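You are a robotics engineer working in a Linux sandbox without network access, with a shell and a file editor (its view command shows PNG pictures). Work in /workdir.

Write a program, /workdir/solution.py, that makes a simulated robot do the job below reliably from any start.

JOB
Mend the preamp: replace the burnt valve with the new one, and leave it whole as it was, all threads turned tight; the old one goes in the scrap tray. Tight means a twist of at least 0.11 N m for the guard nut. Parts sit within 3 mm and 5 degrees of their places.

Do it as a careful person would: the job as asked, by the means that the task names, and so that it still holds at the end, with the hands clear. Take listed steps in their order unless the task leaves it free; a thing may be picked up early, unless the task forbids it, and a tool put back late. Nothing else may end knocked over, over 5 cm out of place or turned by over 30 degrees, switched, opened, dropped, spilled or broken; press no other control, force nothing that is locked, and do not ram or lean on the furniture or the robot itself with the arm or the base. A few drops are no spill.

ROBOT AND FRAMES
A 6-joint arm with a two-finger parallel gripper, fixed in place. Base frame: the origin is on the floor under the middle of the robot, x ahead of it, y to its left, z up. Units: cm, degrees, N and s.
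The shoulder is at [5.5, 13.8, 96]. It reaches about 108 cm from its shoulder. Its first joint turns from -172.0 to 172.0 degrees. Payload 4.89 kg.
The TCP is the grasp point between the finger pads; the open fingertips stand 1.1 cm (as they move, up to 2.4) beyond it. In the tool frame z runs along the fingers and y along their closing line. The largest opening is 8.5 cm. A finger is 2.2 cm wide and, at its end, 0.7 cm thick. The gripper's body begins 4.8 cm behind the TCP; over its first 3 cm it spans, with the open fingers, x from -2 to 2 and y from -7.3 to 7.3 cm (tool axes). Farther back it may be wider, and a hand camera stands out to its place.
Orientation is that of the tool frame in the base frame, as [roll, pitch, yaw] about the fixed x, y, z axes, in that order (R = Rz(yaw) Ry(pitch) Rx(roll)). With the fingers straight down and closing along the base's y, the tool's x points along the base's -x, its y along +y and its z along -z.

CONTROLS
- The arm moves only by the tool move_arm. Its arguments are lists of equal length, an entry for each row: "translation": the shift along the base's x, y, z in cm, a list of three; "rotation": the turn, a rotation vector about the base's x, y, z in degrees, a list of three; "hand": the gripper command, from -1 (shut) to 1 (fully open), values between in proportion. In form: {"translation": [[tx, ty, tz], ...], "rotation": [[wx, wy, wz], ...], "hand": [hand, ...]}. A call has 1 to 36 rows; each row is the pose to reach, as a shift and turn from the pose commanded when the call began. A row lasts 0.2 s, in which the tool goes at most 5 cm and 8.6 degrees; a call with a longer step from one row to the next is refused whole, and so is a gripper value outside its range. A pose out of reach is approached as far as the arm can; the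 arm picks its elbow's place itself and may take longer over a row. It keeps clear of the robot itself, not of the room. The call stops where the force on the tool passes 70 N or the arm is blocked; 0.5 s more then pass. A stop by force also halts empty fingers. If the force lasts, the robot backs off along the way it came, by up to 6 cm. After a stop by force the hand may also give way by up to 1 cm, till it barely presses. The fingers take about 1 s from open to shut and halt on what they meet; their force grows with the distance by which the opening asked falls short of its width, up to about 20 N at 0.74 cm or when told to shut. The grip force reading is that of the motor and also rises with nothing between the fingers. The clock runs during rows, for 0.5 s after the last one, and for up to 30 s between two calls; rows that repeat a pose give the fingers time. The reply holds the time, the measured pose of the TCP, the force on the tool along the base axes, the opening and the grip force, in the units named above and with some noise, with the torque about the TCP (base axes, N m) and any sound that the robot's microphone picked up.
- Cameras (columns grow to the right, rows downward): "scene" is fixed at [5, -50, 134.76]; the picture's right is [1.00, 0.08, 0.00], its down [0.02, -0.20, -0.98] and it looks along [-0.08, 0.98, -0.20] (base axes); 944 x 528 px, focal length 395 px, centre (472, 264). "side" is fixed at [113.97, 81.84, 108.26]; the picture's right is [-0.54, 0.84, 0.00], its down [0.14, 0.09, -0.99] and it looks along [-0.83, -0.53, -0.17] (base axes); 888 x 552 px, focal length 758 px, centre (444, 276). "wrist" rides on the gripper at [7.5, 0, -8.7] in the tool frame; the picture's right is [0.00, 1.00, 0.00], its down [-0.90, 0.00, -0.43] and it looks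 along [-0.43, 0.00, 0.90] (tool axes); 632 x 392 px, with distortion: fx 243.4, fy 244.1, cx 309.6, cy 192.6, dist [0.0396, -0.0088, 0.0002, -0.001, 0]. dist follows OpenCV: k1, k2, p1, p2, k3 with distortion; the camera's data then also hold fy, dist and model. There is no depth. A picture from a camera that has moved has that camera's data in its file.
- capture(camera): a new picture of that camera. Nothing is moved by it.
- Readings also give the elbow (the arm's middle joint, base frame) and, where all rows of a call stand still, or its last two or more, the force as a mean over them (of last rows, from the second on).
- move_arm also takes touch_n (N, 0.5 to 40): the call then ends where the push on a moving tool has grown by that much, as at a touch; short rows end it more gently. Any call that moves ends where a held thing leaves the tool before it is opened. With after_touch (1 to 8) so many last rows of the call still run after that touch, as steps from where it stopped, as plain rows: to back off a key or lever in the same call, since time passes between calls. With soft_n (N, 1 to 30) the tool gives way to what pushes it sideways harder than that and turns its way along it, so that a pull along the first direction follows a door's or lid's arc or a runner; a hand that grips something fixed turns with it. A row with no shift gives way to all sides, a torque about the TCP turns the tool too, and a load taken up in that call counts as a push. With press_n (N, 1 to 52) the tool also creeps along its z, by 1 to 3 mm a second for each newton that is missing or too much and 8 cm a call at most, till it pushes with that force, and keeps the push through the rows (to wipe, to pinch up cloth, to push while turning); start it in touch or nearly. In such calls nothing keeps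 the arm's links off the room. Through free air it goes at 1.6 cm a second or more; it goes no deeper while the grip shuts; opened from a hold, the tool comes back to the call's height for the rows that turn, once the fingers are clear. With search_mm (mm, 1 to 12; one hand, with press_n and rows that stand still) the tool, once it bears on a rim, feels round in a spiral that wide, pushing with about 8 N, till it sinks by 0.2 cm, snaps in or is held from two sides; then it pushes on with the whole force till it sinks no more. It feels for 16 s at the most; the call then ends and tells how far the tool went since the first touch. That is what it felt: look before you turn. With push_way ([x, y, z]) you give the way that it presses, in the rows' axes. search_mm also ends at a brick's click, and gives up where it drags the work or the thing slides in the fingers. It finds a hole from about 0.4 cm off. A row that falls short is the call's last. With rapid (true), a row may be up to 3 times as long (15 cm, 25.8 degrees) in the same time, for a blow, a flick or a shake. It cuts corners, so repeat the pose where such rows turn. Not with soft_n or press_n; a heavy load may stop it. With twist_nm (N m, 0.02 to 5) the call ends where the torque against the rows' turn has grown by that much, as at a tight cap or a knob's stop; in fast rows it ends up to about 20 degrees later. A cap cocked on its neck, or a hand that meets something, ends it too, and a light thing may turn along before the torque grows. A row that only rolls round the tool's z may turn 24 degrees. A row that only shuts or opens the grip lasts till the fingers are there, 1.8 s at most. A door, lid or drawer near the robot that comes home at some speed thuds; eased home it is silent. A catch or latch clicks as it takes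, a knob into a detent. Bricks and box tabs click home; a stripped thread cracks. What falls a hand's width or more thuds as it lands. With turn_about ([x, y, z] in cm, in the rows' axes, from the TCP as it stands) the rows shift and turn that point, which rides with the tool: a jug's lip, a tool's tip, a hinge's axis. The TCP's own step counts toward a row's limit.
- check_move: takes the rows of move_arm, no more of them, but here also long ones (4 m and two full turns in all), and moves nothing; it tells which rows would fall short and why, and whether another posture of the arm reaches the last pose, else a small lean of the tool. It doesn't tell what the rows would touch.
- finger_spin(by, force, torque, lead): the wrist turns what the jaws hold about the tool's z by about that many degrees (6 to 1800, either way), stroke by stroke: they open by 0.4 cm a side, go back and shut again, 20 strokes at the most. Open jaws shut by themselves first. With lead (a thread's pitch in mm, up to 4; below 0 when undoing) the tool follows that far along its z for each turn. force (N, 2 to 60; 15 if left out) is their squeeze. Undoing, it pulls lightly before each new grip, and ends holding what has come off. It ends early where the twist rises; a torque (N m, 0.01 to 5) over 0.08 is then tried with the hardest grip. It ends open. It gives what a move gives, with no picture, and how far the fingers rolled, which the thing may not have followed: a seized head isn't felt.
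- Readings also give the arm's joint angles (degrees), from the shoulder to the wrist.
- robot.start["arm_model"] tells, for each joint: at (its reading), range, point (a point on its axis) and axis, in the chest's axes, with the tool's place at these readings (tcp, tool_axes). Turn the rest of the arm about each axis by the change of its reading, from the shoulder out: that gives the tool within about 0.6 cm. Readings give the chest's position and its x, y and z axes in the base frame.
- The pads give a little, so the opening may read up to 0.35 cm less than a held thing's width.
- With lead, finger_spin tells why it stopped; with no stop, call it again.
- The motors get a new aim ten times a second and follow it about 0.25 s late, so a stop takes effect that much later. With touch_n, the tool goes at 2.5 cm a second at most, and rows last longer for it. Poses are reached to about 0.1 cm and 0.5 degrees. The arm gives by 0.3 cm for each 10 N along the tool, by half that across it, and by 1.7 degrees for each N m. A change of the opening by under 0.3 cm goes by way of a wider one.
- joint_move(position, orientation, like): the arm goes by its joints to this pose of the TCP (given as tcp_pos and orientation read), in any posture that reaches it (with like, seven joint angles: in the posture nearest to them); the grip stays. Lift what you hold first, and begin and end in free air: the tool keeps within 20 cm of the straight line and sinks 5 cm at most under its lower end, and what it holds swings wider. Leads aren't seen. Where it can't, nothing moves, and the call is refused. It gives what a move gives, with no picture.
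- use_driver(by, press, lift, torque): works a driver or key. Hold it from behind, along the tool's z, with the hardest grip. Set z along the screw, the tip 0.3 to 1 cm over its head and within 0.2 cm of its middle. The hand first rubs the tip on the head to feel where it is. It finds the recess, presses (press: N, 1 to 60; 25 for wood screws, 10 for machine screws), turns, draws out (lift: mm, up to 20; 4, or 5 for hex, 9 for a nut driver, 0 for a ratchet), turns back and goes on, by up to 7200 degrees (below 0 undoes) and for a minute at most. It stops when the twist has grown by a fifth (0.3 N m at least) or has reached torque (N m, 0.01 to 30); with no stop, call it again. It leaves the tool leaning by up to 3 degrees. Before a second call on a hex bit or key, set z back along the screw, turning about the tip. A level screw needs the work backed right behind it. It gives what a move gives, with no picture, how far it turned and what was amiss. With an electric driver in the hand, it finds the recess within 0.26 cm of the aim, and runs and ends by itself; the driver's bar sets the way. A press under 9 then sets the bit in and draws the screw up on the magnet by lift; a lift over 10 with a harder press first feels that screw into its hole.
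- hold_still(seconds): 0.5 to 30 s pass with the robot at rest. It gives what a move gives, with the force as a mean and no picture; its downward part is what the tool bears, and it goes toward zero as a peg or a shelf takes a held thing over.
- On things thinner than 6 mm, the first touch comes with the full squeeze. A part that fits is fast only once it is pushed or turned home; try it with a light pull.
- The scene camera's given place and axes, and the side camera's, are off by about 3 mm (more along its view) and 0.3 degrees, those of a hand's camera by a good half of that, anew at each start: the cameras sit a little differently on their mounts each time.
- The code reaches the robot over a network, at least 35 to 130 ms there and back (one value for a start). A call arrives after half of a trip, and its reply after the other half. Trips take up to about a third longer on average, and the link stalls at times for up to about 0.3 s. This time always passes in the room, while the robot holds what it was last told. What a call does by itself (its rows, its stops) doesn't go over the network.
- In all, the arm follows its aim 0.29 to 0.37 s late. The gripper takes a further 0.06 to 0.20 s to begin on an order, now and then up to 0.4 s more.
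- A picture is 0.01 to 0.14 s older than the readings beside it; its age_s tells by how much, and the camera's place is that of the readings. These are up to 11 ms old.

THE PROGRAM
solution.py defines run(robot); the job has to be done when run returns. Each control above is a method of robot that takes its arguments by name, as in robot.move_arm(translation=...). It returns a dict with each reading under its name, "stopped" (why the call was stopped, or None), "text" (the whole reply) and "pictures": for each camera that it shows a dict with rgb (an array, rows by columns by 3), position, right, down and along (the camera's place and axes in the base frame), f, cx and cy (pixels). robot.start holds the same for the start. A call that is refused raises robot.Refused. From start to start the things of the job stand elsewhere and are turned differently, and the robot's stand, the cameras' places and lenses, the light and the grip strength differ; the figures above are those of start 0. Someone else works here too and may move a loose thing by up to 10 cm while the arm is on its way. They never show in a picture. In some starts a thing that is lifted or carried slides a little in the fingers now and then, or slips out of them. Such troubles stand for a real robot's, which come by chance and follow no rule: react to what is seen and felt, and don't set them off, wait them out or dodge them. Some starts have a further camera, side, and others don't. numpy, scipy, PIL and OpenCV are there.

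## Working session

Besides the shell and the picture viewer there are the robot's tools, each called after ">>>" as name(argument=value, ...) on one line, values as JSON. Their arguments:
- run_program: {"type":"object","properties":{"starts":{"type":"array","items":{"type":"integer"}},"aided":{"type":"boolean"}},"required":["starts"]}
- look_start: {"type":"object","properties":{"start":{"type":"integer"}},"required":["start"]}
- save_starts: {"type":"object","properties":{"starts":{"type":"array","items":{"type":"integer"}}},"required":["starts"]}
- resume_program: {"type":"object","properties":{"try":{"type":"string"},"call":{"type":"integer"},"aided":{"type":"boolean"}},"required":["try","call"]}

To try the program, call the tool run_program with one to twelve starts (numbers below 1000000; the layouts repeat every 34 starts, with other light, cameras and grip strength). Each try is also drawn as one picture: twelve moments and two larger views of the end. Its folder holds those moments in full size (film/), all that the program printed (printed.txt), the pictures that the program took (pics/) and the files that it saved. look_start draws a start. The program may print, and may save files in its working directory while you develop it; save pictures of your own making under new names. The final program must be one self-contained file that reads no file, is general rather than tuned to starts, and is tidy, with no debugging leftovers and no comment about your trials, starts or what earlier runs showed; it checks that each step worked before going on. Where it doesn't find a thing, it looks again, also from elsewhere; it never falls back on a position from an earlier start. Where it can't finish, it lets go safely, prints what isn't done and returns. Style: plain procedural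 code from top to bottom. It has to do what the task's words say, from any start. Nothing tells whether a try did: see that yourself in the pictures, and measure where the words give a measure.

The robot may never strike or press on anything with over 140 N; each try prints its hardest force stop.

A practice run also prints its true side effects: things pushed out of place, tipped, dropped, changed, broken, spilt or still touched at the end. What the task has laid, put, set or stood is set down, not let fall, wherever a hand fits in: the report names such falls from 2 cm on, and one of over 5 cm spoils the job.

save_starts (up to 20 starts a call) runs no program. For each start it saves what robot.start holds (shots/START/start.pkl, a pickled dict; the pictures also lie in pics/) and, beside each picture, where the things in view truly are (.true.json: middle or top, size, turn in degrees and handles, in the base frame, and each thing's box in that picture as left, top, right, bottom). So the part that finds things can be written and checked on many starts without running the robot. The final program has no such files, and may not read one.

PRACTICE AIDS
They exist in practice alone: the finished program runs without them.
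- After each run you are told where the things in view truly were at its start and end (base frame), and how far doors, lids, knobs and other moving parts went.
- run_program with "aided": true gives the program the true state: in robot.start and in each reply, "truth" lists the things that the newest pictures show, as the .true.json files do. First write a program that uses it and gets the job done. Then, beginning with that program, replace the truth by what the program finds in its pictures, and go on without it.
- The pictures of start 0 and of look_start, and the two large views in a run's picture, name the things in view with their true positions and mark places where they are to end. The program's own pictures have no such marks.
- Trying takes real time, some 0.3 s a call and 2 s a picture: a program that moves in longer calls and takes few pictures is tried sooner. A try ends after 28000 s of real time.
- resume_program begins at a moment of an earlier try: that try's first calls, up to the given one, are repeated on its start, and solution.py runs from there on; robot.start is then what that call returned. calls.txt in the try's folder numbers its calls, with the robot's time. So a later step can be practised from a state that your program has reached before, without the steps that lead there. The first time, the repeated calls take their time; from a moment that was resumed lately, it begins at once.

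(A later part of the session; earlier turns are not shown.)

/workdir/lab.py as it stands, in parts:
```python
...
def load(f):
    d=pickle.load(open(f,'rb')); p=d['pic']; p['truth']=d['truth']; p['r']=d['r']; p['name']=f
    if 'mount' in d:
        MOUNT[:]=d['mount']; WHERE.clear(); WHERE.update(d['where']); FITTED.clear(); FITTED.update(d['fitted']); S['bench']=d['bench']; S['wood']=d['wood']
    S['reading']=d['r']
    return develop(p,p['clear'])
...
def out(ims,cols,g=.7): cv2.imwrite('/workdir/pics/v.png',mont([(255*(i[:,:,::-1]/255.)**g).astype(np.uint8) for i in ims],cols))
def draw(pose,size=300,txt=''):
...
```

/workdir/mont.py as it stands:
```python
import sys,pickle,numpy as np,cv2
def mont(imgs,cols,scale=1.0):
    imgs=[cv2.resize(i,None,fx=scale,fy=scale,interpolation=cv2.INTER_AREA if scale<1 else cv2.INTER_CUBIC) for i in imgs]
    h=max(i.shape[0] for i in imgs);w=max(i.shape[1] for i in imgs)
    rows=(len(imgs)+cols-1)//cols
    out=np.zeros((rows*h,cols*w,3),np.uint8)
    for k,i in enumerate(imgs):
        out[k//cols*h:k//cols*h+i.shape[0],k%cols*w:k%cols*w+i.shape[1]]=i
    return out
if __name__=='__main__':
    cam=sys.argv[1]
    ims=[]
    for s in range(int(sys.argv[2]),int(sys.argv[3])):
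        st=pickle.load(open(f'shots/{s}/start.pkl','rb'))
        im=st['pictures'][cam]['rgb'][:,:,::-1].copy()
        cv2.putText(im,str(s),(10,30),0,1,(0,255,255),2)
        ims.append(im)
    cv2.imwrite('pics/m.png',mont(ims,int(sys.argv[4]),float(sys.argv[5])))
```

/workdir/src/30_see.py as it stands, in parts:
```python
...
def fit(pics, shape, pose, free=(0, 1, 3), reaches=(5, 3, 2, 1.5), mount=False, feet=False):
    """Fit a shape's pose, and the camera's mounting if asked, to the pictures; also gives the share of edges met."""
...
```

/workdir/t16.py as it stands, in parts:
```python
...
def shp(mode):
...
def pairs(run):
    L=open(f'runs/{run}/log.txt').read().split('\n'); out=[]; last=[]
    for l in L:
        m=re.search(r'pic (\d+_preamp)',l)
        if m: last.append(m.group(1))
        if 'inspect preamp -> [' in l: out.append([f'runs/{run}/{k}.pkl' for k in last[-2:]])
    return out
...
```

```bash
cd /workdir && cat src/50_hold.py src/60_job.py
```

```text
# ---------------------------------------------------------------- handling parts

def grip_pose(name, foot, yaw, lean=0.0):
    """The tool pose that has the middle of the pads on a part's axis."""
    R = pointing(yaw, lean)
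    return foot[:3] + (PARTS[kind(name)]["grip"] - 1.4) * UP - 1.4 * R[:, 2], R


def clearance(points, foot):
    """Least distance from points to the known things, save those that the part at this foot stands on or is."""
    least = np.inf
    for name, pose in WHERE.items():
        local, own = ((q - pose[:3]) @ spin_z(pose[3]) for q in (points, foot[:3]))
        for low, high in solids(shape_of(name)):
            if (own[:2] < low[:2]).any() or (own[:2] > high[:2]).any():
                least = min(least, np.linalg.norm(local - np.clip(local, low, high), axis=1).min())
    return least


def choose_grip(name, stations, leans=(0,)):
    """One lean, and a yaw for each (foot, yaws in order of liking), that are within reach and keep the hand clear."""
    part = PARTS[kind(name)]
    hand = np.vstack([list(product(*[np.linspace(a, b, int(abs(b - a)) + 2) for a, b in zip(*box)]))
                      for box in hand_solids(part["width"], part["width"] + 2)])

    def cost(foot, yaw, lean):
        p, R = grip_pose(name, foot, yaw, lean)
        if not reachable(p + 1.2 * UP, R, 0.15):
            return np.inf
        top = np.r_[p[:2], S["bench"] + NUT_TOP + 1.2 + part["grip"]]
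        room = min(clearance(within_reach(q, R) + hand @ R.T, foot) for q in (p, (p + top) / 2))
        return np.inf if room < 0.2 else 0.6 * np.linalg.norm(within_reach(top, R) - top) + 3 * max(0, 1.5 - room)

    best = np.inf, None, None
    for lean in leans:
        if 0.04 * abs(lean) < best[0]:
            picks = [min((cost(foot, yaw, lean) + 0.01 * rank, yaw) for rank, yaw in enumerate(yaws)) for foot, yaws in stations]
            total = 0.04 * abs(lean) + sum(pick[0] for pick in picks)
            if total < best[0]:
                best = total, lean, [pick[1] for pick in picks]
    if best[1] is None:
        raise GiveUp(f"there is no way to get at the {name} or its place")
    return best[1:]


def any_yaw(first):
    return first + np.array(sorted(range(-165, 181, 15), key=abs))


def straddle(name, foot, yaw, lean=0.0):
    """Bring the open fingers down on both sides of a part; whether the way was free."""
    p, R = grip_pose(name, foot, yaw, lean)
    travel(p, R)
    fingers(PARTS[kind(name)]["width"] + 2)
    if descend(p + 0.3 * UP):
        rise()
        return False
    settle(p, R)
    return True


def take_up(name, foot, lean=0.0):
    """Shut the fingers on a part, and if it is held, note where it sits in them."""
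    width = PARTS[kind(name)]["width"]
    if abs(fingers(0) - width) > 0.4:
        fingers(width + 2)
        rise()
        return False
    at, axes = measured()
    S.update(load=name, lean=lean, foot=(foot[:3] - at) @ axes * [1, 0, 1], upright=pointing(0, lean).T)
    WHERE.pop(name, None)
    FITTED.discard(name)
    return True


def load_foot():
    at, axes = measured()
    return at + axes @ S["foot"]


def lift_out(distance, limit):
    """Draw the load straight up; if it is stuck, leave it."""
    if move(S["p"] + distance * UP, step=0.3, touch_n=limit):
        raise GiveUp(f"the {S['load']} is stuck")
    rise()


def release():
    width, S["load"] = PARTS[kind(S["load"])]["width"], None
    fingers(width + 1.6)
    rise()


def set_down(foot, yaw):
    """Stand the load at a place and let go, provided that it meets its ground at the right height."""
    R = pointing(yaw, S["lean"])
    p = foot[:3] - R @ S["foot"]
    travel(p, R)
    touched = descend(p + 0.8 * UP) or move(p - 0.5 * UP, step=0.15, touch_n=2)
    if not touched or not -0.3 < load_foot()[2] - foot[2] < 0.9:
        rise()
        return False
    release()
    return True


def best_place(pic, name, refused):
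    """The place for a part that a picture shows as bare, roomy and near the preamp, yet out of the hand's way."""
    radius = max(np.linalg.norm(high[:2]) for _, high in solids(shape_of(name)))
    grid = level_grid(WHERE["preamp"][:3], 50, 0.5)
    room = bare_bench(pic, grid) - radius
    reach = np.linalg.norm((grid - S["base"])[..., :2], axis=2)
    cost = np.linalg.norm(grid - WHERE["preamp"][:3], axis=2) + 8 * np.maximum(0, 4 - room) + np.maximum(0, reach - 80)
    for thing in ("preamp", "holder", "tray"):
        cost += 4 * np.maximum(0, 14 - np.linalg.norm(grid - WHERE[thing][:3], axis=2))
    good = (room > 0.5) & (reach > 45) & (reach < 87)
    for place in refused:
        if place is not None:
            good &= np.linalg.norm(grid - place, axis=2) > radius + 10
    return grid[good][cost[good].argmin()] if good.any() else None


def free_place(name, refused=()):
    """Look for a place for a part; a nut leaves the best one for the guard."""
    for pic in look_outs(None):
        kept = best_place(pic, "guard", []) if kind(name) == "nut" and "guard" in FITTED else None
        place = best_place(pic, name, [kept, *refused])
        if place is not None:
            return place
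    raise GiveUp(f"there is no bare place for the {name}")


def park(place):
    """Stand the load on the bench, and see that it stays there."""
    name, refused = S["load"], []
    yaws = any_yaw(heading()[0])
    for _ in range(3):
        _, (yaw,) = choose_grip(name, [(place, yaws)], [S["lean"]])
        if set_down(place, yaw):
            WHERE[name] = np.r_[place, yaw]
            return
        refused.append(place)
        place = free_place(name, refused)
    raise GiveUp(f"the {name} could not be set down")


def feel_in(yaw):
    """Lower the load onto its seat, tapping round the likeliest places till it goes on; whether it went home."""
    name, part = S["load"], PARTS[kind(S["load"])]
    R, place = pointing(yaw, S["lean"]), seat(name)[:3]
    lead = S["foot"] + S["upright"] @ (part["lead"] * UP)
    p = place - R @ S["foot"]
    shifts = level_grid(np.zeros(3), 0.4, 0.02)
    spread = np.linalg.norm(shifts, axis=2)
    belief = np.exp(-0.5 * (spread / 0.06) ** 2) + 0.06 * np.exp(-0.5 * (spread / 0.15) ** 2)
    height = part["missed"] + 0.5
    if descend(p + height * UP, step=0.4, touch_n=3):
        height = load_foot()[2] - place[2]
        move(S["p"] + 0.3 * UP)
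    else:
        height = part["missed"]
    for _ in range(20):
        aim = shifts.reshape(-1, 3)[cv2.GaussianBlur(belief, (0, 0), 2.5).argmax()]
        settle(place + aim + (part["lead"] + height + 0.2) * UP, R, lead)
        move(S["p"] - (height - part["on"] + 0.5) * UP, step=0.1, touch_n=2.5)
        at, axes = measured()
        shift = at + axes @ lead - place - part["lead"] * UP
        height = shift[2]
        if height < part["missed"] - min(0.3, (part["missed"] - part["on"]) / 2):
            touched = move(S["p"] - (height - part["on"] + 0.6) * UP, step=0.1, touch_n=part["push"])
            return touched and abs(load_foot()[2] - place[2] - part["on"]) < 0.25
        belief *= 1 - 0.8 * np.exp(-(np.linalg.norm((shifts - shift)[..., :2], axis=2) / 0.07) ** 4)
        move(S["p"] + 0.25 * UP)
    return False


def spin(by, force, **limit):
    """Turn the nut between the fingers, following its thread."""
    reading = note(S["robot"].finger_spin(by=by, force=force, lead=float(np.copysign(0.8, by)), **limit))
    S["width"] = PARTS["nut"]["width"] + 0.9
    return reading


# ---------------------------------------------------------------- the job

LEANS = (0, 8, -8, 16, -16, 24, -24, 30, -30, 35, -35)


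def yaws_on_preamp(name):
    """Nuts are held with the wrist in mid-range; for other parts the fingers close across the line of the studs."""
    if kind(name) == "nut":
        return [posture(seat(name)[:3], pointing(0))[1]]
    return WHERE["preamp"][3] + np.array([0, 180])


def survey():
    find_preamp()
    locate("holder")
    locate("tray")


def unscrew(name):
    place = free_place(name)
    for force in (15, 25, 40):
        locate("preamp")
        _, (yaw,) = choose_grip(name, [(seat(name), yaws_on_preamp(name))])
        if not straddle(name, seat(name), yaw):
            continue
        for _ in range(4):
            if spin(-1800, force)["stopped"]:
                break
        if "come off" in (S["reading"]["stopped"] or "") and take_up(name, measured()[0] - PARTS["nut"]["grip"] * UP):
            lift_out(1.2, 8)
            park(place)
            locate(name)
            return
        fingers(3.7)
        rise()
    raise GiveUp(f"the {name} did not come off")


def take_off(name):
    place = free_place(name)
    for _ in range(3):
        locate("preamp")
        _, (yaw,) = choose_grip(name, [(seat(name), yaws_on_preamp(name))])
        if straddle(name, seat(name), yaw) and take_up(name, seat(name)):
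            lift_out(2, 15)
            park(place)
            locate(name)
            return
    raise GiveUp(f"the {name} could not be gripped")


def place_in_tray():
    """The middle of the tray's floor, or a place on the near side of it where the tray is far off."""
    middle = WHERE["tray"][:3] + TRAY_FLOOR * UP
    return middle - np.clip((np.linalg.norm((middle - S["base"])[:2]) - 90) / 4, 0, 1.8) * outward(middle)


def scrap(name):
    for _ in range(3):
        locate("tray")
        locate("preamp")
        yaws = yaws_on_preamp(name)
        lean, (yaw, _) = choose_grip(name, [(seat(name), yaws), (place_in_tray(), any_yaw(yaws[0]))], LEANS)
        if straddle(name, seat(name), yaw, lean) and take_up(name, seat(name), lean):
            break
    else:
        raise GiveUp(f"the {name} could not be gripped")
    lift_out(1.5, 30)
    for _ in range(3):
        locate("tray")
        _, (yaw,) = choose_grip(name, [(place_in_tray(), any_yaw(heading()[0]))], [lean])
        if set_down(place_in_tray(), yaw):
            return
    raise GiveUp(f"the {name} could not be stood in the tray")


def fetch(name):
    """Take a part from the bench, or the new valve from its holder; the place that it leaves."""
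    thing = "holder" if name == "new valve" else name
    for _ in range(4):
        pose = locate(thing, None if thing == "holder" else WHERE[name][3] + np.array([0, 180]))
        foot = pose[:3] + (HOLDER_FLOOR * UP if thing == "holder" else 0)
        yaws = pose[3] + np.array([0, 180]) if name == "guard" else any_yaw(yaws_on_preamp(name)[0] if thing == "holder" else pose[3])
        lean, (yaw, _) = choose_grip(name, [(foot, yaws), (seat(name), yaws_on_preamp(name))], LEANS if thing == "holder" else [0])
        travel(foot, pointing(yaw), rest=2)
        if still_there(thing) is not None and straddle(name, foot, yaw, lean) and take_up(name, foot, lean):
            lift_out(1.2, 15)
            return foot
    raise GiveUp(f"the {name} could not be gripped")


def put_on(name):
    """Bring a part to its seat; the fingers keep hold of it."""
    for _ in range(3):
        place = fetch(name)
        for _ in range(2):
            locate("preamp")
            _, (yaw,) = choose_grip(name, [(seat(name), yaws_on_preamp(name))], [S["lean"]])
            travel(seat(name)[:3] - pointing(yaw, S["lean"]) @ S["foot"], pointing(yaw, S["lean"]))
            if feel_in(yaw):
                FITTED.add(name)
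                return
            lift_out(1.2, 30)
            break
        if name == "new valve":
            locate("holder")
            foot = WHERE["holder"][:3] + HOLDER_FLOOR * UP
            _, (yaw,) = choose_grip(name, [(foot, any_yaw(heading()[0]))], [S["lean"]])
            if not set_down(foot, yaw):
                break
        else:
            park(place)
    raise GiveUp(f"the {name} did not go on")


def seen_on_seat(name):
    move(rest=2)
    pose, merit = measure([look("preamp")], name, seat(name), reaches=(4, 2, 1.5))
    return merit > 0.3 and np.linalg.norm(pose[:2] - seat(name)[:2]) < 0.4


def refit(name):
    put_on(name)
    release()
    if kind(name) != "valve" and not seen_on_seat(name):
        raise GiveUp(f"the {name} is not on its seat")


def screw_on(name):
    put_on(name)
    S["load"], rolled = None, 0
    lowest = grip_pose(name, seat(name), 0)[0][2]
    move(S["p"] + 0.05 * UP)
    for torque in (0.15, 0.15, 0.15, 0.135, 0.125):
        reading = spin(900, 15, torque=torque)
        rolled += abs(reading["fingers rolled"])
        if reading["stopped"]:
            break
        if S["p"][2] < lowest + 0.15:
            move([*S["p"][:2], lowest + 0.15])
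    fingers(3.7)
    rise()
    if "torque" not in (reading["stopped"] or "") or rolled < 1500 or not seen_on_seat(name):
        raise GiveUp(f"the {name} did not turn down tight")


def let_go():
    """Put down whatever is held and take the hand clear."""
    try:
        if S["load"]:
            rise()
            park(free_place(S["load"]))
    except (GiveUp, Dropped, S["robot"].Refused):
        pass
    S["load"] = None
    try:
        fingers(max(S["width"], S["reading"]["opening"] + 1))
        move([*S["p"][:2], max(S["p"][2], S["base"][2] + 8)], step=1.5)
    except (GiveUp, S["robot"].Refused):
        pass


def run(robot):
    S.update(robot=robot, width=8.5, load=None, wood=np.array([0.26, 0.58, 5.0]))
    WHERE.clear()
    FITTED.update({"inner nut", "outer nut", "guard", "shield", "burnt valve"})
    note(robot.start)
    learn_arm(robot.start)
    steps = [("unscrew", unscrew, "outer nut"), ("unscrew", unscrew, "inner nut"), ("take off", take_off, "guard"),
             ("take off", take_off, "shield"), ("scrap", scrap, "burnt valve"), ("fit", refit, "new valve"),
             ("refit", refit, "shield"), ("refit", refit, "guard"), ("tighten", screw_on, "inner nut"), ("tighten", screw_on, "outer nut")]
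    try:
        survey()
        while steps:
            _, step, name = steps[0]
            step(name)
            steps.pop(0)
        print("Done: the new valve is in, the preamp is closed and tight, and the burnt valve is in the scrap tray.")
    except (GiveUp, Dropped, robot.Refused) as reason:
        print(f"Stopped: {reason}. Not done: " + "; ".join(f"{verb} the {name}" for verb, _, name in steps) + ".")
    let_go()
```

```bash
cd /workdir && cat dev/log.py mk.sh lab.py v3.py t16.py ed.py; ls runs | tail -30
```

```text
# ---- dev logging
import pickle, sys, time
np.set_printoptions(precision=2, suppress=True, linewidth=200)
_LOG = open('log.txt', 'w'); _T = {}; _K = {}
def L(*a):
    print(f"{S['reading']['t']:7.1f}", *a, file=_LOG, flush=True)
def _f(v):
    if isinstance(v, dict): return 'pic'
    if isinstance(v, (list, tuple)): return '[' + ' '.join(_f(x) for x in v[:6]) + ']'
    if isinstance(v, np.ndarray): return 'R' if v.ndim > 1 else str(v[:6])
    return f'{v:.2f}' if isinstance(v, float) else str(v)
def _wrap(name, args=True):
    fn = globals()[name]
    def w(*a, **k):
        S['depth'] = S.get('depth', 0) + 1
        try: r = fn(*a, **k)
        finally: S['depth'] -= 1
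        L('  ' * S['depth'] + name, *(map(_f, a[:1] if not args else a)), '->', _f(r)); return r
    globals()[name] = w
for _n in 'locate still_there straddle take_up set_down free_place feel_in seen_on_seat unscrew take_off scrap refit screw_on find_preamp is_there'.split(): _wrap(_n)
for _n in 'inspect choose_grip'.split(): _wrap(_n, False)
_look = look
def look(wanted=None):
    rb = S['robot']; cap = rb.capture; got = {}
    class P:
        def capture(self, **k):
            got.update(cap(**k)); return got
    S['robot'] = P()
    try: pic = _look(wanted)
    finally: S['robot'] = rb
    S['npic'] = S.get('npic', 0) + 1; tag = f"{S['npic']:03d}_{str(wanted).split()[-1]}"; truth = got.get('truth')
    pickle.dump(dict(pic={k: v for k, v in pic.items() if k not in ('light', 'tones')}, truth=truth, mount=MOUNT.copy(), where=dict(WHERE), fitted=set(FITTED), bench=S.get('bench'), wood=S['wood'],
                     r={k: v for k, v in S['reading'].items() if k not in ('pictures', 'truth')}), open(tag + '.pkl', 'wb'))
    ex = ''
    at, axes = measured()
    for t in truth or []:
        c = np.array(t.get('centre', t.get('top', [0, 0, 0]))); n = t['name']
        if S['load'] and kind(S['load']) == n.split()[-1] and np.linalg.norm(c - at) < 4.5:
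            ex += f" inhand {(c - at) @ axes} foot {S['foot']} tilt {t.get('tilt')}"
        elif n in ('valve preamp', 'valve holder', 'scrap tray', 'scrap'):
            if n in _K and np.linalg.norm(c - _K[n]) > .25: ex += f' MOVED {n} {_K[n]} {c}'
            _K[n] = c
    L('      pic', tag, ex)
    return pic
_note = note
def note(r):
    _note(r); st = (r['stopped'] or '')[:90] if 'stopped' in r else ''
    if 'as much as was asked' in (r.get('stopped') or ''): st = 'TOUCH'
    if st or r.get('heard') or 'fingers rolled' in r:
        L('      *', st, r.get('heard', ''), r['tcp_pos'], r['orientation'], 'F', r['force'], 'w', r['opening'], r.get('fingers rolled', ''),
          ('foot ' + str(load_foot() - seat(S['load'])[:3])) if S.get('load') and np.linalg.norm(load_foot() - seat(S['load'])[:3]) < 7 else '')
    return r
_run = run
def run(robot):
    t0 = time.time()
    try: _run(robot)
    finally:
        L('END', MOUNT, S.get('bench')); print('t', S['reading']['t'], 'real', round(time.time() - t0))
_share = share
def share(pic, colour, points, pose):
    v = _share(pic, colour, points, pose)
    if sys._getframe(1).f_code.co_name == 'is_there': L('        share', colour, round(float(v), 2), len(points))
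    return v
import os
class _Count:
    def __init__(s, rb): s.rb = rb; s.n = 0; s.Refused = rb.Refused; s.start = rb.start
    def __getattr__(s, k):
        fn = getattr(s.rb, k)
        def w(*a, **kw):
            s.n += 1; return fn(*a, **kw)
        return w
_RES = globals().get('_RES')
def _step(name):
    fn = globals()[name]
    def w(*a):
        global _RES
        key = name + ':' + ''.join(a)
        if _RES:
            if key != _RES[1]: return
            d = pickle.load(open(f'/workdir/{_RES[0]}/state_{key}.pk', 'rb')); _RES = None
            S.update(d['S']); WHERE.clear(); WHERE.update(d['W']); FITTED.clear(); FITTED.update(d['F']); MOUNT[:] = d['M']; _C.n = d['n']
        else:
            move()
        pickle.dump(dict(S={k: v for k, v in S.items() if k not in ('robot', 'reading', 'dbg', 'depth')}, W=WHERE, F=FITTED, M=MOUNT, n=_C.n), open(f'state_{key}.pk', 'wb'))
        L('=== STEP', key, 'call', _C.n, 'real', round(time.time() - _T0))
        return fn(*a)
    globals()[name] = w
for _n in 'survey unscrew take_off scrap refit screw_on'.split(): _step(_n)
_run2 = run
def run(robot):
    global _C, _T0
    _C = _Count(robot); _T0 = time.time()
    if 'arm_model' not in robot.start: robot.start.update({k: v for k, v in pickle.load(open('/workdir/shots/0/start.pkl', 'rb')).items() if k == 'arm_model'})
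    _run2(_C)
cd /workdir; (cat src/*.py; [ -n "$1" ] && echo "_RES=('runs/$1','$2')"; cat dev/log.py $3) > solution.py; python3 -m py_compile solution.py
import pickle,glob,numpy as np,cv2,time
np.set_printoptions(precision=3,suppress=True,linewidth=170)
for f in sorted(glob.glob('/workdir/src/*.py')): exec(compile(open(f).read(),f,'exec'),globals())
from mont import mont
S.update(base=np.array([5.98,0,95.99]),span=81.704,side=13.4,wrist=10.0,hand=24.2,load=None)
def load(f):
    d=pickle.load(open(f,'rb')); p=d['pic']; p['truth']=d['truth']; p['r']=d['r']; p['name']=f
    if 'mount' in d:
        MOUNT[:]=d['mount']; WHERE.clear(); WHERE.update(d['where']); FITTED.clear(); FITTED.update(d['fitted']); S['bench']=d['bench']; S['wood']=d['wood']
    S['reading']=d['r']
    return develop(p,p['clear'])
def T(p,name): return [t for t in p['truth'] if t['name']==name]
def out(ims,cols,g=.7): cv2.imwrite('/workdir/pics/v.png',mont([(255*(i[:,:,::-1]/255.)**g).astype(np.uint8) for i in ims],cols))
def draw(pose,size=300,txt=''):
    found,left=S['dbg']; ims=[]
    for p,pts,uv,n,w in found:
        q=project(p,placed(pts,pose)); c=(q.max(0)+q.min(0))/2; h=np.abs(q-c).max()*1.15+10; o=c-h; s=size/h/2
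        im=cv2.warpAffine(p['rgb'],np.array([[s,0,-o[0]*s],[0,s,-o[1]*s]]),(size,size),flags=cv2.INTER_CUBIC)
        for a,b,ww in zip(q,uv,w):
            cv2.circle(im,tuple(((a-o)*s*16).astype(int)),16,(0,255,0) if ww>.3 and np.linalg.norm(a-b)<.5 else (255,0,0) if ww>.3 else (0,0,255),-1,cv2.LINE_AA,4)
        cv2.putText(im,txt,(3,14),0,.45,(255,255,0),1); ims.append(im)
    return ims
import sys,pickle,cv2,numpy as np,os
from mont import mont
cols=int(sys.argv[1]);sc=float(sys.argv[2]);ims=[];G=float(os.environ.get('G',.7))
for f in sys.argv[3:]:
    p=pickle.load(open(f,'rb'))['pic']; im=(255*(p['rgb'][:,:,::-1]/255.)**G).astype(np.uint8)
    cv2.drawContours(im,cv2.findContours(p['clear'],cv2.RETR_LIST,cv2.CHAIN_APPROX_NONE)[0],-1,(0,255,0),1)
    im=cv2.resize(im,None,fx=sc,fy=sc,interpolation=cv2.INTER_AREA)
    cv2.putText(im,f.replace('runs/','').replace('.pkl','').replace('start',''),(5,16),0,.5,(0,255,255),1); ims.append(im)
cv2.imwrite('pics/v.png',mont(ims,cols))
from lab import *
import sys,re
def shp(mode):
    sh=shape_of('preamp'); 
    FT=set(FITTED); keep={n for n in FT if 'nut' in n or (n=='guard' and len([m for m in FT if 'nut' in m])==2)}
    FITTED.intersection_update(keep); base=shape_of('preamp'); FITTED.update(FT)
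    for n in FT-keep:
        x,z=SEATS[n]; base['screens']+=[np.array([lo[0]+x,hi[0]+x,lo[1],hi[1],lo[2]+z,hi[2]+z]) for lo,hi in solids(shape_of(n))]
    studs=[np.array([x,0,RS,3.9,11.3,ES]) for x in(-3.6,3.6)]
    if mode!='ch':
        base['screens']=[s for s in base['screens'] if s[3]>.3]; base['rounds']+=studs
    if mode=='st':
        base['screens']+=[b[:6] for b in base['boxes']]; base['boxes']=[]; base['holes']=[]; base['rounds']=studs
    return base
RS,ES=.2,.05
def pairs(run):
    L=open(f'runs/{run}/log.txt').read().split('\n'); out=[]; last=[]
    for l in L:
        m=re.search(r'pic (\d+_preamp)',l)
        if m: last.append(m.group(1))
        if 'inspect preamp -> [' in l: out.append([f'runs/{run}/{k}.pkl' for k in last[-2:]])
    return out
if __name__=='__main__':
  for run in('026_start1','026_start13','026_start18'):
    for pr in pairs(run)[:(7 if run=='026_start1' else 99)]:
        ps=[load(f) for f in pr]; 
        if pr==pairs(run)[0]: ref=WHERE['preamp'].copy()
        line=f"{pr[0][5:20]} {''.join(sorted(n[0] for n in FITTED)):5}"
        for SH,G,mode,re_ in((0,100,'ch',(3,2,1.5)),(.75,250,'ch',(8,5,3,2,1.5)),(.9,300,'ch',(8,5,3,2,1.5)),(0,100,'st',(3,2,1.5))):
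            import lab; lab.SHADE,lab.GAIN=SH,G
            pose,m=fit(ps,shp(mode),ref,reaches=re_); d=(pose-ref)[:3]@spin_z(ref[3])
            line+=f" | {d[0]:5.2f} {d[1]:5.2f} {pose[3]-ref[3]:5.2f} m{m:.2f}"
        print(line)
def sub(f,a,b):
    f='/workdir/'+f; s=open(f).read(); assert s.count(a)==1,(f,a,s.count(a)); open(f,'w').write(s.replace(a,b))
018_start7
019_start1
019_start2
019_start3
020_start1
020_start2
020_start3
021_start0
021_start1
021_start12
021_start15
021_start17
021_start3
021_start5
021_start6
021_start8
021_start9
022_start0
022_start10
022_start13
022_start18
023_start1
024_start1
024_start2
025_start1
025_start2
026_start1
026_start10
026_start13
026_start18
```

```bash
cd /workdir && cat runs/026_start1/log.txt | cut -c1-210 | tail -150
```

```text
  667.1       pic 035_holder 
  667.1   still_there holder -> [76.87 33.8  75.98 41.78]
  681.7   straddle new valve [76.9  33.84 76.58] -65.11 0 -> True
  683.6   take_up new valve [76.9  33.84 76.58] 0 -> True
  690.6       pic 036_preamp  inhand [ 0.04 -0.05  2.32] foot [-0.   -0.    4.91] tilt 0
  693.4       pic 037_preamp  inhand [ 0.02 -0.01  2.25] foot [-0.   -0.    4.91] tilt 0
  693.4         share red 1.0 329
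  693.4       is_there pic preamp [ 72.93  50.54  75.98 -63.53] 0.92506653 -> True
  693.4         share red 0.98 336
  693.4       is_there pic preamp [ 72.93  50.54  75.98 -63.53] 0.9392579 -> True
  693.4     inspect preamp -> [ 72.93  50.54  75.98 -63.53]
  693.4   locate preamp -> [ 72.93  50.54  75.98 -63.53]
  693.4   choose_grip new valve -> [0 [-63.53]]
  703.6       * TOUCH snap [72.9, 50.53, 84.99] [-180.0, -0.2, 116.5] F [-1.1, 0.0, -1.7] w 2.09  foot [-0.04  0.01  0.  ]
  705.8       * TOUCH  [72.9, 50.53, 84.99] [-180.0, -0.2, 116.5] F [0.2, 0.1, 0.1] w 2.09  foot [-0.04  0.01  0.  ]
  705.8   feel_in -63.53 -> True
  709.1 refit new valve -> None
  710.1 === STEP refit:shield call 191 real 771
  714.0       pic 038_shield 
  714.0         share steel 0.74 529
  714.0       is_there pic shield [ 88.45  14.07  75.98 -63.55] 0.7291667 -> True
  714.0     inspect shield -> [ 88.45  14.07  75.98 -63.55]
  714.0   locate shield [-63.55 116.45] -> [ 88.45  14.07  75.98 -63.55]
  714.0   choose_grip shield -> [0 [-63.55 -63.53]]
  716.2       pic 039_shield 
  716.2   still_there shield -> [ 88.38  14.09  75.98 -63.55]
  731.2   straddle shield [88.45 14.07 75.98] -63.55 0 -> True
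  733.1   take_up shield [88.45 14.07 75.98] 0 -> True
  740.5       pic 040_preamp  inhand [ 0.01 -0.02  2.69] foot [-0.03 -0.    5.6 ] tilt 0
  743.5       pic 041_preamp  inhand [0.05 0.05 2.67] foot [-0.03 -0.    5.6 ] tilt 0
  743.5         share red 1.0 321
  743.5       is_there pic preamp [ 72.91  50.66  75.98 -65.33] 0.5768543 -> True
  743.5         share red 0.98 314
  743.5       is_there pic preamp [ 72.91  50.66  75.98 -65.33] 0.61413693 -> True
  743.5     inspect preamp -> [ 72.91  50.66  75.98 -65.33]
  743.5   locate preamp -> [ 72.91  50.66  75.98 -65.33]
  743.5   choose_grip shield -> [0 [-65.33]]
  753.4       * TOUCH  [72.86, 50.7, 86.29] [180.0, 0.1, 114.9] F [-0.1, 1.0, 0.8] w 2.89  foot [-0.03 -0.    0.81]
  755.4       *  pop [72.98, 50.73, 86.5] [-180.0, 0.1, 114.4] F [-0.9, 0.0, -0.3] w 2.89  foot [0.09 0.03 1.02]
  759.2       * TOUCH  [72.89, 50.7, 86.28] [-180.0, 0.1, 114.9] F [-0.6, 0.1, 0.0] w 2.89  foot [-0.  -0.   0.8]
  763.9       * TOUCH  [72.95, 50.72, 86.28] [-180.0, -0.3, 114.5] F [-0.3, -0.5, 0.6] w 2.89  foot [0.04 0.05 0.8 ]
  772.3       * TOUCH  [72.95, 50.64, 85.59] [-179.9, -0.1, 114.9] F [0.6, -0.9, 0.9] w 2.89  foot [ 0.04 -0.05  0.11]
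  773.8       * TOUCH  [72.95, 50.64, 85.59] [-179.9, -0.1, 114.9] F [0.0, 0.2, 0.5] w 2.89  foot [ 0.04 -0.05  0.11]
  773.8   feel_in -65.33 -> True
  778.3       pic 042_preamp 
  778.3   seen_on_seat shield -> True
  778.3 refit shield -> None
  779.3 === STEP refit:guard call 238 real 871
  781.6       pic 043_guard 
  781.6         share dark 0.97 529
  781.6       is_there pic guard [ 63.52  40.58  75.98 -63.79] 0.9206125 -> True
  781.6     inspect guard -> [ 63.52  40.58  75.98 -63.79]
  781.6   locate guard [-63.78 116.22] -> [ 63.52  40.58  75.98 -63.79]
  781.6   choose_grip guard -> [0 [-63.79 -65.33]]
  783.6       pic 044_guard 
  783.6   still_there guard -> [ 63.49  40.58  75.98 -63.75]
  791.8   straddle guard [63.52 40.58 75.98] -63.79 0 -> True
  793.7   take_up guard [63.52 40.58 75.98] 0 -> True
  800.5       pic 045_preamp  inhand [ 0.07 -0.02  2.55] foot [ 0.06 -0.    5.92] tilt 0
  803.3       pic 046_preamp  inhand [0.03 0.02 2.62] foot [ 0.06 -0.    5.92] tilt 0
  803.3         share red 0.99 287
  803.3       is_there pic preamp [ 73.08  50.78  75.98 -64.63] 0.6418461 -> True
  803.3       is_there pic preamp [ 73.08  50.78  75.98 -64.63] 0.3598313 -> False
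  803.3     inspect preamp -> None
  805.4       pic 047_preamp  inhand [0.11 0.01 2.57] foot [ 0.06 -0.    5.92] tilt 0
  809.1       pic 048_preamp  inhand [0.09 0.   2.61] foot [ 0.06 -0.    5.92] tilt 0
  811.9       pic 049_preamp  inhand [ 0.05 -0.01  2.65] foot [ 0.06 -0.    5.92] tilt 0
  811.9         share red 0.99 286
  811.9       is_there pic preamp [ 73.08  50.78  75.98 295.34] 0.678639 -> True
  811.9       is_there pic preamp [ 73.08  50.78  75.98 295.34] 0.44208664 -> False
  811.9     inspect preamp -> None
  820.5       pic 050_preamp  inhand [ 0.13 -0.01  2.55] foot [ 0.06 -0.    5.92] tilt 0
  823.3       pic 051_preamp  inhand [0.06 0.02 2.64] foot [ 0.06 -0.    5.92] tilt 0
  823.3       is_there pic preamp [ 70.04  57.25  75.98 113.95] 0.23036267 -> False
  823.3     inspect preamp -> None
  831.9       pic 052_preamp  inhand [ 0.1  -0.04  2.89] foot [ 0.06 -0.    5.92] tilt 0
  837.3       pic 053_preamp  inhand [0.06 0.05 2.86] foot [ 0.06 -0.    5.92] tilt 0
  840.1       pic 054_preamp  inhand [ 0.06 -0.04  2.91] foot [ 0.06 -0.    5.92] tilt 0
  840.1         share red 0.99 287
  840.1       is_there pic preamp [ 73.06  50.78  75.98 295.26] 0.6850717 -> True
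  840.1       is_there pic preamp [ 73.06  50.78  75.98 295.26] 0.40235674 -> False
  840.1     inspect preamp -> None
  848.5       pic 055_preamp  inhand [0.04 0.05 3.23] foot [ 0.06 -0.    5.92] tilt 0
  851.4       pic 056_preamp  inhand [ 0.03 -0.01  3.54] foot [ 0.06 -0.    5.92] tilt 0
  851.4         share red 0.79 287
  851.4       is_there pic preamp [ 69.79  56.78  75.98 116.49] 0.6193458 -> True
  851.4         share red 0.92 283
  851.4       is_there pic preamp [ 69.79  56.78  75.98 116.49] 0.6647045 -> True
  851.4     inspect preamp -> [ 69.79  56.78  75.98 116.49]
  851.4   locate preamp -> [ 69.79  56.78  75.98 116.49]
  851.4   choose_grip guard -> [0 [116.49]]
  855.8       * TOUCH  [69.78, 56.85, 90.92] [179.9, 0.0, -63.4] F [0.4, -0.3, 0.4] w 4.81  foot [0.01 0.02 5.12]
  861.5       * TOUCH  [69.77, 56.82, 90.89] [-179.9, 0.1, -63.7] F [-0.2, -0.2, -0.3] w 4.81  foot [0.01 0.   5.09]
  871.5       * TOUCH  [69.72, 56.92, 89.95] [-179.9, 0.1, -63.7] F [-1.0, 0.2, 0.5] w 4.81  foot [-0.04  0.1   4.15]
  881.4       * TOUCH  [69.79, 56.85, 90.12] [-179.8, -0.1, -63.6] F [-0.9, -0.8, -1.3] w 4.81  foot [0.05 0.02 4.32]
  892.0       * TOUCH  [69.67, 56.78, 89.93] [179.7, 0.2, -63.5] F [-0.1, 0.7, -0.7] w 4.81  foot [-0.13 -0.04  4.13]
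  902.3       * TOUCH  [69.84, 56.78, 89.91] [180.0, 0.2, -63.5] F [-2.4, 4.0, 0.7] w 4.81  foot [ 0.07 -0.03  4.11]
  905.5       * TOUCH  [69.78, 56.77, 90.03] [-179.8, 0.0, -63.4] F [-2.0, 4.5, -1.4] w 4.81  foot [ 0.03 -0.05  4.23]
  916.2       * TOUCH  [69.88, 56.98, 89.93] [-179.9, -0.3, -63.4] F [-0.5, -1.0, -0.4] w 4.81  foot [0.14 0.13 4.13]
  922.2       * TOUCH  [69.83, 56.89, 89.93] [-180.0, 0.1, -63.5] F [0.6, -0.2, -0.1] w 4.81  foot [0.06 0.07 4.13]
  925.5       * TOUCH  [69.71, 56.85, 89.93] [179.9, 0.2, -63.5] F [0.1, -0.2, -0.6] w 4.81  foot [-0.07  0.03  4.13]
  931.4       * TOUCH  [69.77, 56.76, 89.94] [-179.7, 0.1, -63.4] F [0.1, 1.3, 0.1] w 4.81  foot [ 0.03 -0.05  4.14]
  935.0       * TOUCH  [69.84, 56.83, 89.91] [179.8, 0.0, -63.9] F [-0.9, -0.8, -0.5] w 4.81  foot [ 0.06 -0.01  4.11]
  945.1       * TOUCH  [69.69, 56.96, 89.93] [-179.7, 0.0, -63.9] F [0.1, 0.3, 0.1] w 4.81  foot [-0.05  0.14  4.13]
  948.9       * TOUCH  [69.65, 56.82, 89.93] [179.9, 0.0, -63.4] F [-0.2, -0.8, -0.9] w 4.81  foot [-0.12 -0.01  4.13]
  952.4       * TOUCH  [69.73, 56.72, 89.92] [179.8, 0.0, -63.4] F [-1.0, 0.7, 0.0] w 4.81  foot [-0.05 -0.12  4.12]
  962.7       * TOUCH  [69.77, 57.0, 89.93] [179.8, 0.0, -63.9] F [-0.1, 0.3, 0.3] w 4.81  foot [-0.01  0.16  4.13]
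  968.7       * TOUCH  [69.93, 56.87, 89.92] [-179.8, 0.0, -63.4] F [0.3, 0.4, 0.9] w 4.81  foot [0.18 0.05 4.12]
  976.9       * TOUCH  [69.83, 56.74, 89.91] [-179.9, 0.2, -63.4] F [-2.4, 3.9, -0.7] w 4.81  foot [ 0.06 -0.07  4.11]
  987.2       * TOUCH  [69.65, 56.98, 89.94] [-179.8, -0.2, -63.6] F [1.2, -1.1, 1.3] w 4.81  foot [-0.09  0.14  4.14]
  993.0       * TOUCH  [69.62, 56.89, 89.92] [180.0, -0.1, -63.2] F [0.2, -1.3, -0.4] w 4.81  foot [-0.14  0.05  4.12]
  996.7       * TOUCH  [69.65, 56.66, 89.92] [180.0, -0.1, -63.2] F [-0.7, 0.6, -0.3] w 4.81  foot [-0.11 -0.18  4.12]
  997.6   feel_in 116.49 -> False
 1000.6   choose_grip guard -> [0 [116.80]]
 1008.3       * TOUCH  [63.48, 40.68, 83.05] [-179.9, -0.1, -63.7] F [0.5, -0.3, 0.0] w 4.81  
 1010.6   set_down [63.52 40.58 75.98] 116.80 -> False
 1015.2       pic 057_None  inhand [ 0.01 -0.04  3.47] foot [ 0.06 -0.    5.92] tilt 3
 1015.2   free_place guard [[63.52 40.58 75.98]] -> [91.79 14.28 75.98]
 1015.2   choose_grip guard -> [0 [116.80]]
 1024.5       * TOUCH  [91.79, 14.31, 83.04] [179.9, 0.1, -63.1] F [0.4, 0.1, 1.0] w 4.81  
 1026.8   set_down [91.79 14.28 75.98] 116.80 -> False
 1031.4       pic 058_None  inhand [0.01 0.01 3.57] foot [ 0.06 -0.    5.92] tilt 3
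 1035.2       pic 059_None  inhand [-0.02  0.04  3.5 ] foot [ 0.06 -0.    5.92] tilt 3
 1040.1       pic 060_None  inhand [-0.01 -0.04  3.6 ] foot [ 0.06 -0.    5.92] tilt 2
 1043.9       pic 061_None  inhand [ 0.02 -0.02  3.57] foot [ 0.06 -0.    5.92] tilt 3
 1047.5       pic 062_None  inhand [-0.01  0.    3.53] foot [ 0.06 -0.    5.92] tilt 2
 1053.6       pic 063_None  inhand [ 0.01 -0.03  3.52] foot [ 0.06 -0.    5.92] tilt 3
 1053.6   free_place guard [[63.52 40.58 75.98] [91.79 14.28 75.98]] -> [74.29 23.78 75.98]
 1053.6   choose_grip guard -> [0 [116.80]]
 1063.8       * TOUCH  [74.19, 23.78, 83.05] [-179.9, 0.2, -62.9] F [0.6, 0.1, -1.1] w 4.81  
 1066.2   set_down [74.29 23.78 75.98] 116.80 -> False
 1070.8       pic 064_None  inhand [-0.04  0.02  3.56] foot [ 0.06 -0.    5.92] tilt 2
 1074.5       pic 065_None  inhand [-0.01  0.    3.5 ] foot [ 0.06 -0.    5.92] tilt 2
 1079.5       pic 066_None  inhand [0.03 0.02 3.57] foot [ 0.06 -0.    5.92] tilt 2
 1083.3       pic 067_None  inhand [-0.04 -0.    4.02] foot [ 0.06 -0.    5.92] tilt 2
 1086.8       pic 068_None  inhand [-0.01 -0.08  4.05] foot [ 0.06 -0.    5.92] tilt 2
 1093.0       pic 069_None  inhand [ 0.   -0.02  4.1 ] foot [ 0.06 -0.    5.92] tilt 2
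 1098.4       pic 070_None  inhand [ 0.01 -0.05  4.09] foot [ 0.06 -0.    5.92] tilt 2
 1098.4 free_place guard -> [61.79 40.78 75.98]
 1098.4 choose_grip guard -> [0 [35.00]]
 1106.0       * TOUCH  [61.83, 40.78, 83.47] [-180.0, -0.1, -145.2] F [0.5, -0.6, 0.9] w 4.81  
 1108.3 set_down [61.79 40.78 75.98] 35.00 -> False
 1111.5       pic 071_None  inhand [0.01 0.03 4.02] foot [ 0.06 -0.    5.92] tilt 2
 1111.5 free_place guard [[61.79 40.78 75.98]] -> [91.79 14.28 75.98]
 1111.5 choose_grip guard -> [0 [35.00]]
 1120.5       * TOUCH  [91.87, 14.36, 83.46] [-180.0, -0.1, -145.3] F [0.7, -0.2, 0.3] w 4.81  
 1122.9 set_down [91.79 14.28 75.98] 35.00 -> False
 1124.2       *  thud [91.57, 14.4, 101.89] [179.9, -0.1, -145.2] F [0.5, 0.5, 1.3] w 3.91  
 1126.1       *  thud [91.58, 14.4, 101.91] [179.9, -0.1, -145.2] F [0.5, 0.2, -0.6] w 4.93  
 1127.2 END [ 0.01  0.17 -0.14  0.02 -0.17  0.12] 75.97999999999999
```

```bash
cd /workdir && python3 t16.py; nproc
```

```text
026_start1/015_ bgios | -0.01  0.01  0.04 m0.87 | -0.00  0.01  0.05 m0.91 |  0.01  0.01  0.05 m0.85 | -0.12  0.03 -0.28 m0.54
026_start1/019_ bgis  |  0.01  0.01  0.05 m0.95 |  0.01  0.01  0.06 m0.97 |  0.02  0.02  0.06 m0.90 | -0.00 -0.05  0.29 m0.74
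026_start1/023_ bgs   |  0.01 -0.01  0.05 m0.99 | -0.20 -0.01  0.07 m0.98 | -0.20 -0.00  0.06 m0.91 | -0.02 -0.03 -0.42 m0.92
026_start1/027_ bs    | -0.18  0.02 -0.02 m0.88 | -0.18  0.03 -0.34 m0.70 | -0.01  0.02 -0.00 m0.92 | -0.06  0.06  0.33 m0.94
026_start1/031_ b     | -0.00  0.01 -0.02 m0.91 | -0.01  0.01 -0.06 m0.85 |  0.02  0.02 -0.04 m0.94 | -0.04  0.03  0.18 m0.83
026_start1/036_       |  0.02  0.01  0.04 m0.93 |  0.01  0.01  0.04 m0.96 |  0.01  0.01  0.02 m0.94 | -0.03  0.03  0.46 m0.82
026_start1/040_ n     | -0.01 -0.01  0.01 m0.90 | -0.17  0.01 -0.54 m0.62 | -0.21 -0.01  0.01 m0.91 | -0.04  0.01  0.33 m0.88
026_start13/015 bgios | -0.01 -0.02 -0.01 m0.71 | -0.01 -0.02  0.05 m0.81 | -0.01 -0.03  0.03 m0.77 | -0.06  0.07  0.17 m0.35
026_start13/019 bgis  |  0.00 -0.02  0.07 m0.80 |  0.00 -0.02  0.11 m0.83 |  0.01 -0.02  0.15 m0.71 |  0.03 -0.06  0.37 m0.67
026_start13/023 bgs   | -0.03 -0.03  0.15 m0.77 | -0.03 -0.03  0.15 m0.75 | -0.03 -0.04  0.11 m0.68 |  0.01  0.00 -0.53 m0.83
026_start13/027 bs    | -0.03 -0.02  0.05 m0.60 | -0.03 -0.02  0.05 m0.64 | -0.02 -0.02  0.05 m0.65 |  0.02  0.03  0.26 m0.72
026_start13/031 b     | -0.03  0.01  0.22 m0.66 | -0.03  0.00  0.21 m0.67 | -0.02 -0.02  0.04 m0.65 | -0.01  0.05 -0.12 m0.85
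026_start13/036       | -0.01  0.00  0.11 m0.75 | -0.01 -0.00  0.11 m0.74 | -0.01 -0.00  0.12 m0.71 |  0.00  0.07 -0.04 m0.88
026_start13/040 n     | -0.03 -0.02  0.14 m0.63 | -0.03 -0.02  0.15 m0.66 | -0.03  0.01  0.36 m0.68 |  0.00 -0.02  0.54 m0.84
026_start13/045 ns    | -0.00 -0.02  0.10 m0.66 | -0.00 -0.02  0.07 m0.73 |  0.00 -0.02  0.03 m0.73 |  0.00  0.04  0.19 m0.82
026_start13/050 gns   | -0.05 -0.01  0.07 m0.80 | -0.05 -0.01  0.04 m0.79 | -0.03 -0.03 -0.08 m0.71 | -0.02  0.01 -0.52 m0.86
026_start13/054 gns   | -0.03 -0.04  0.02 m0.86 | -0.03 -0.03  0.02 m0.84 | -0.03 -0.03  0.03 m0.76 |  0.03 -0.01 -0.68 m0.94
026_start13/059 gins  | -0.00 -0.03  0.08 m0.84 | -0.00 -0.03  0.08 m0.82 |  0.01 -0.04  0.11 m0.70 |  0.05  0.01 -0.93 m0.64
026_start13/063 gins  | -0.01 -0.04 -0.03 m0.84 | -0.01 -0.04 -0.01 m0.81 |  0.01 -0.04  0.01 m0.67 |  0.01  0.01 -1.02 m0.66
026_start18/015 bgios |  0.02 -0.01  0.06 m0.72 |  0.02 -0.01  0.08 m0.78 |  0.02 -0.01  0.10 m0.76 | -0.09  0.04  0.09 m0.53
026_start18/019 bgis  |  0.02 -0.03  0.13 m0.92 |  0.03 -0.02  0.12 m0.89 |  0.04 -0.02  0.11 m0.77 | -0.03 -0.00 -1.37 m0.60
026_start18/023 bgs   | -0.03 -0.01  0.08 m0.92 | -0.02 -0.01  0.10 m0.92 |  0.01 -0.00  0.09 m0.82 |  0.00 -0.04 -0.26 m0.91
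026_start18/027 bs    | -0.03 -0.02  0.08 m0.76 | -0.02 -0.02  0.09 m0.87 |  0.01 -0.02  0.09 m0.83 | -0.01 -0.06 -0.84 m0.77
026_start18/031 b     | -0.09 -0.02  0.08 m0.68 | -0.01 -0.02  0.11 m0.83 |  0.02 -0.01  0.10 m0.87 |  0.02  0.00  0.55 m0.90
026_start18/036       | -0.01 -0.00  0.02 m0.77 | -0.01 -0.00  0.04 m0.88 |  0.01 -0.00  0.04 m0.88 |  0.02  0.02  0.52 m0.78
026_start18/040 n     | -0.06 -0.04  0.15 m0.73 | -0.03 -0.04  0.10 m0.85 |  0.03 -0.04  0.14 m0.85 |  0.01 -0.01  0.45 m0.82
026_start18/045 ns    | -0.02  0.00  0.12 m0.73 | -0.00 -0.00  0.09 m0.84 |  0.03 -0.00  0.14 m0.81 | -0.03  0.03  0.82 m0.91
026_start18/050 gns   | -0.11  0.01  0.14 m0.93 | -0.10  0.01  0.14 m0.89 | -0.07  0.01  0.17 m0.80 | -0.09 -0.02 -0.13 m0.81
026_start18/055 gins  | -0.06 -0.00  0.16 m0.89 | -0.06 -0.00  0.15 m0.88 | -0.05 -0.00  0.15 m0.78 | -0.10 -0.10  0.95 m0.59
2
```

```bash
cd /workdir && cat > t17.py <<'E'
from t16 import *
import lab
ims=[]
for run,k in (('026_start1',3),('026_start1',6),('026_start18',8)):
    pr=pairs(run)[k]; ps=[load(f) for f in pr]
    ref=pickle.load(open(pairs(run)[0][0],'rb'))['where']['preamp']
    lab.SHADE,lab.GAIN=.75,250
    pose,m=fit(ps,shp('all'),ref,reaches=(1.5,)); ims+=draw(pose,620,f'{pr[0][5:]} {m:.2f}')
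out(ims,2)
E
python3 t17.py
```

```text
(no output)
```

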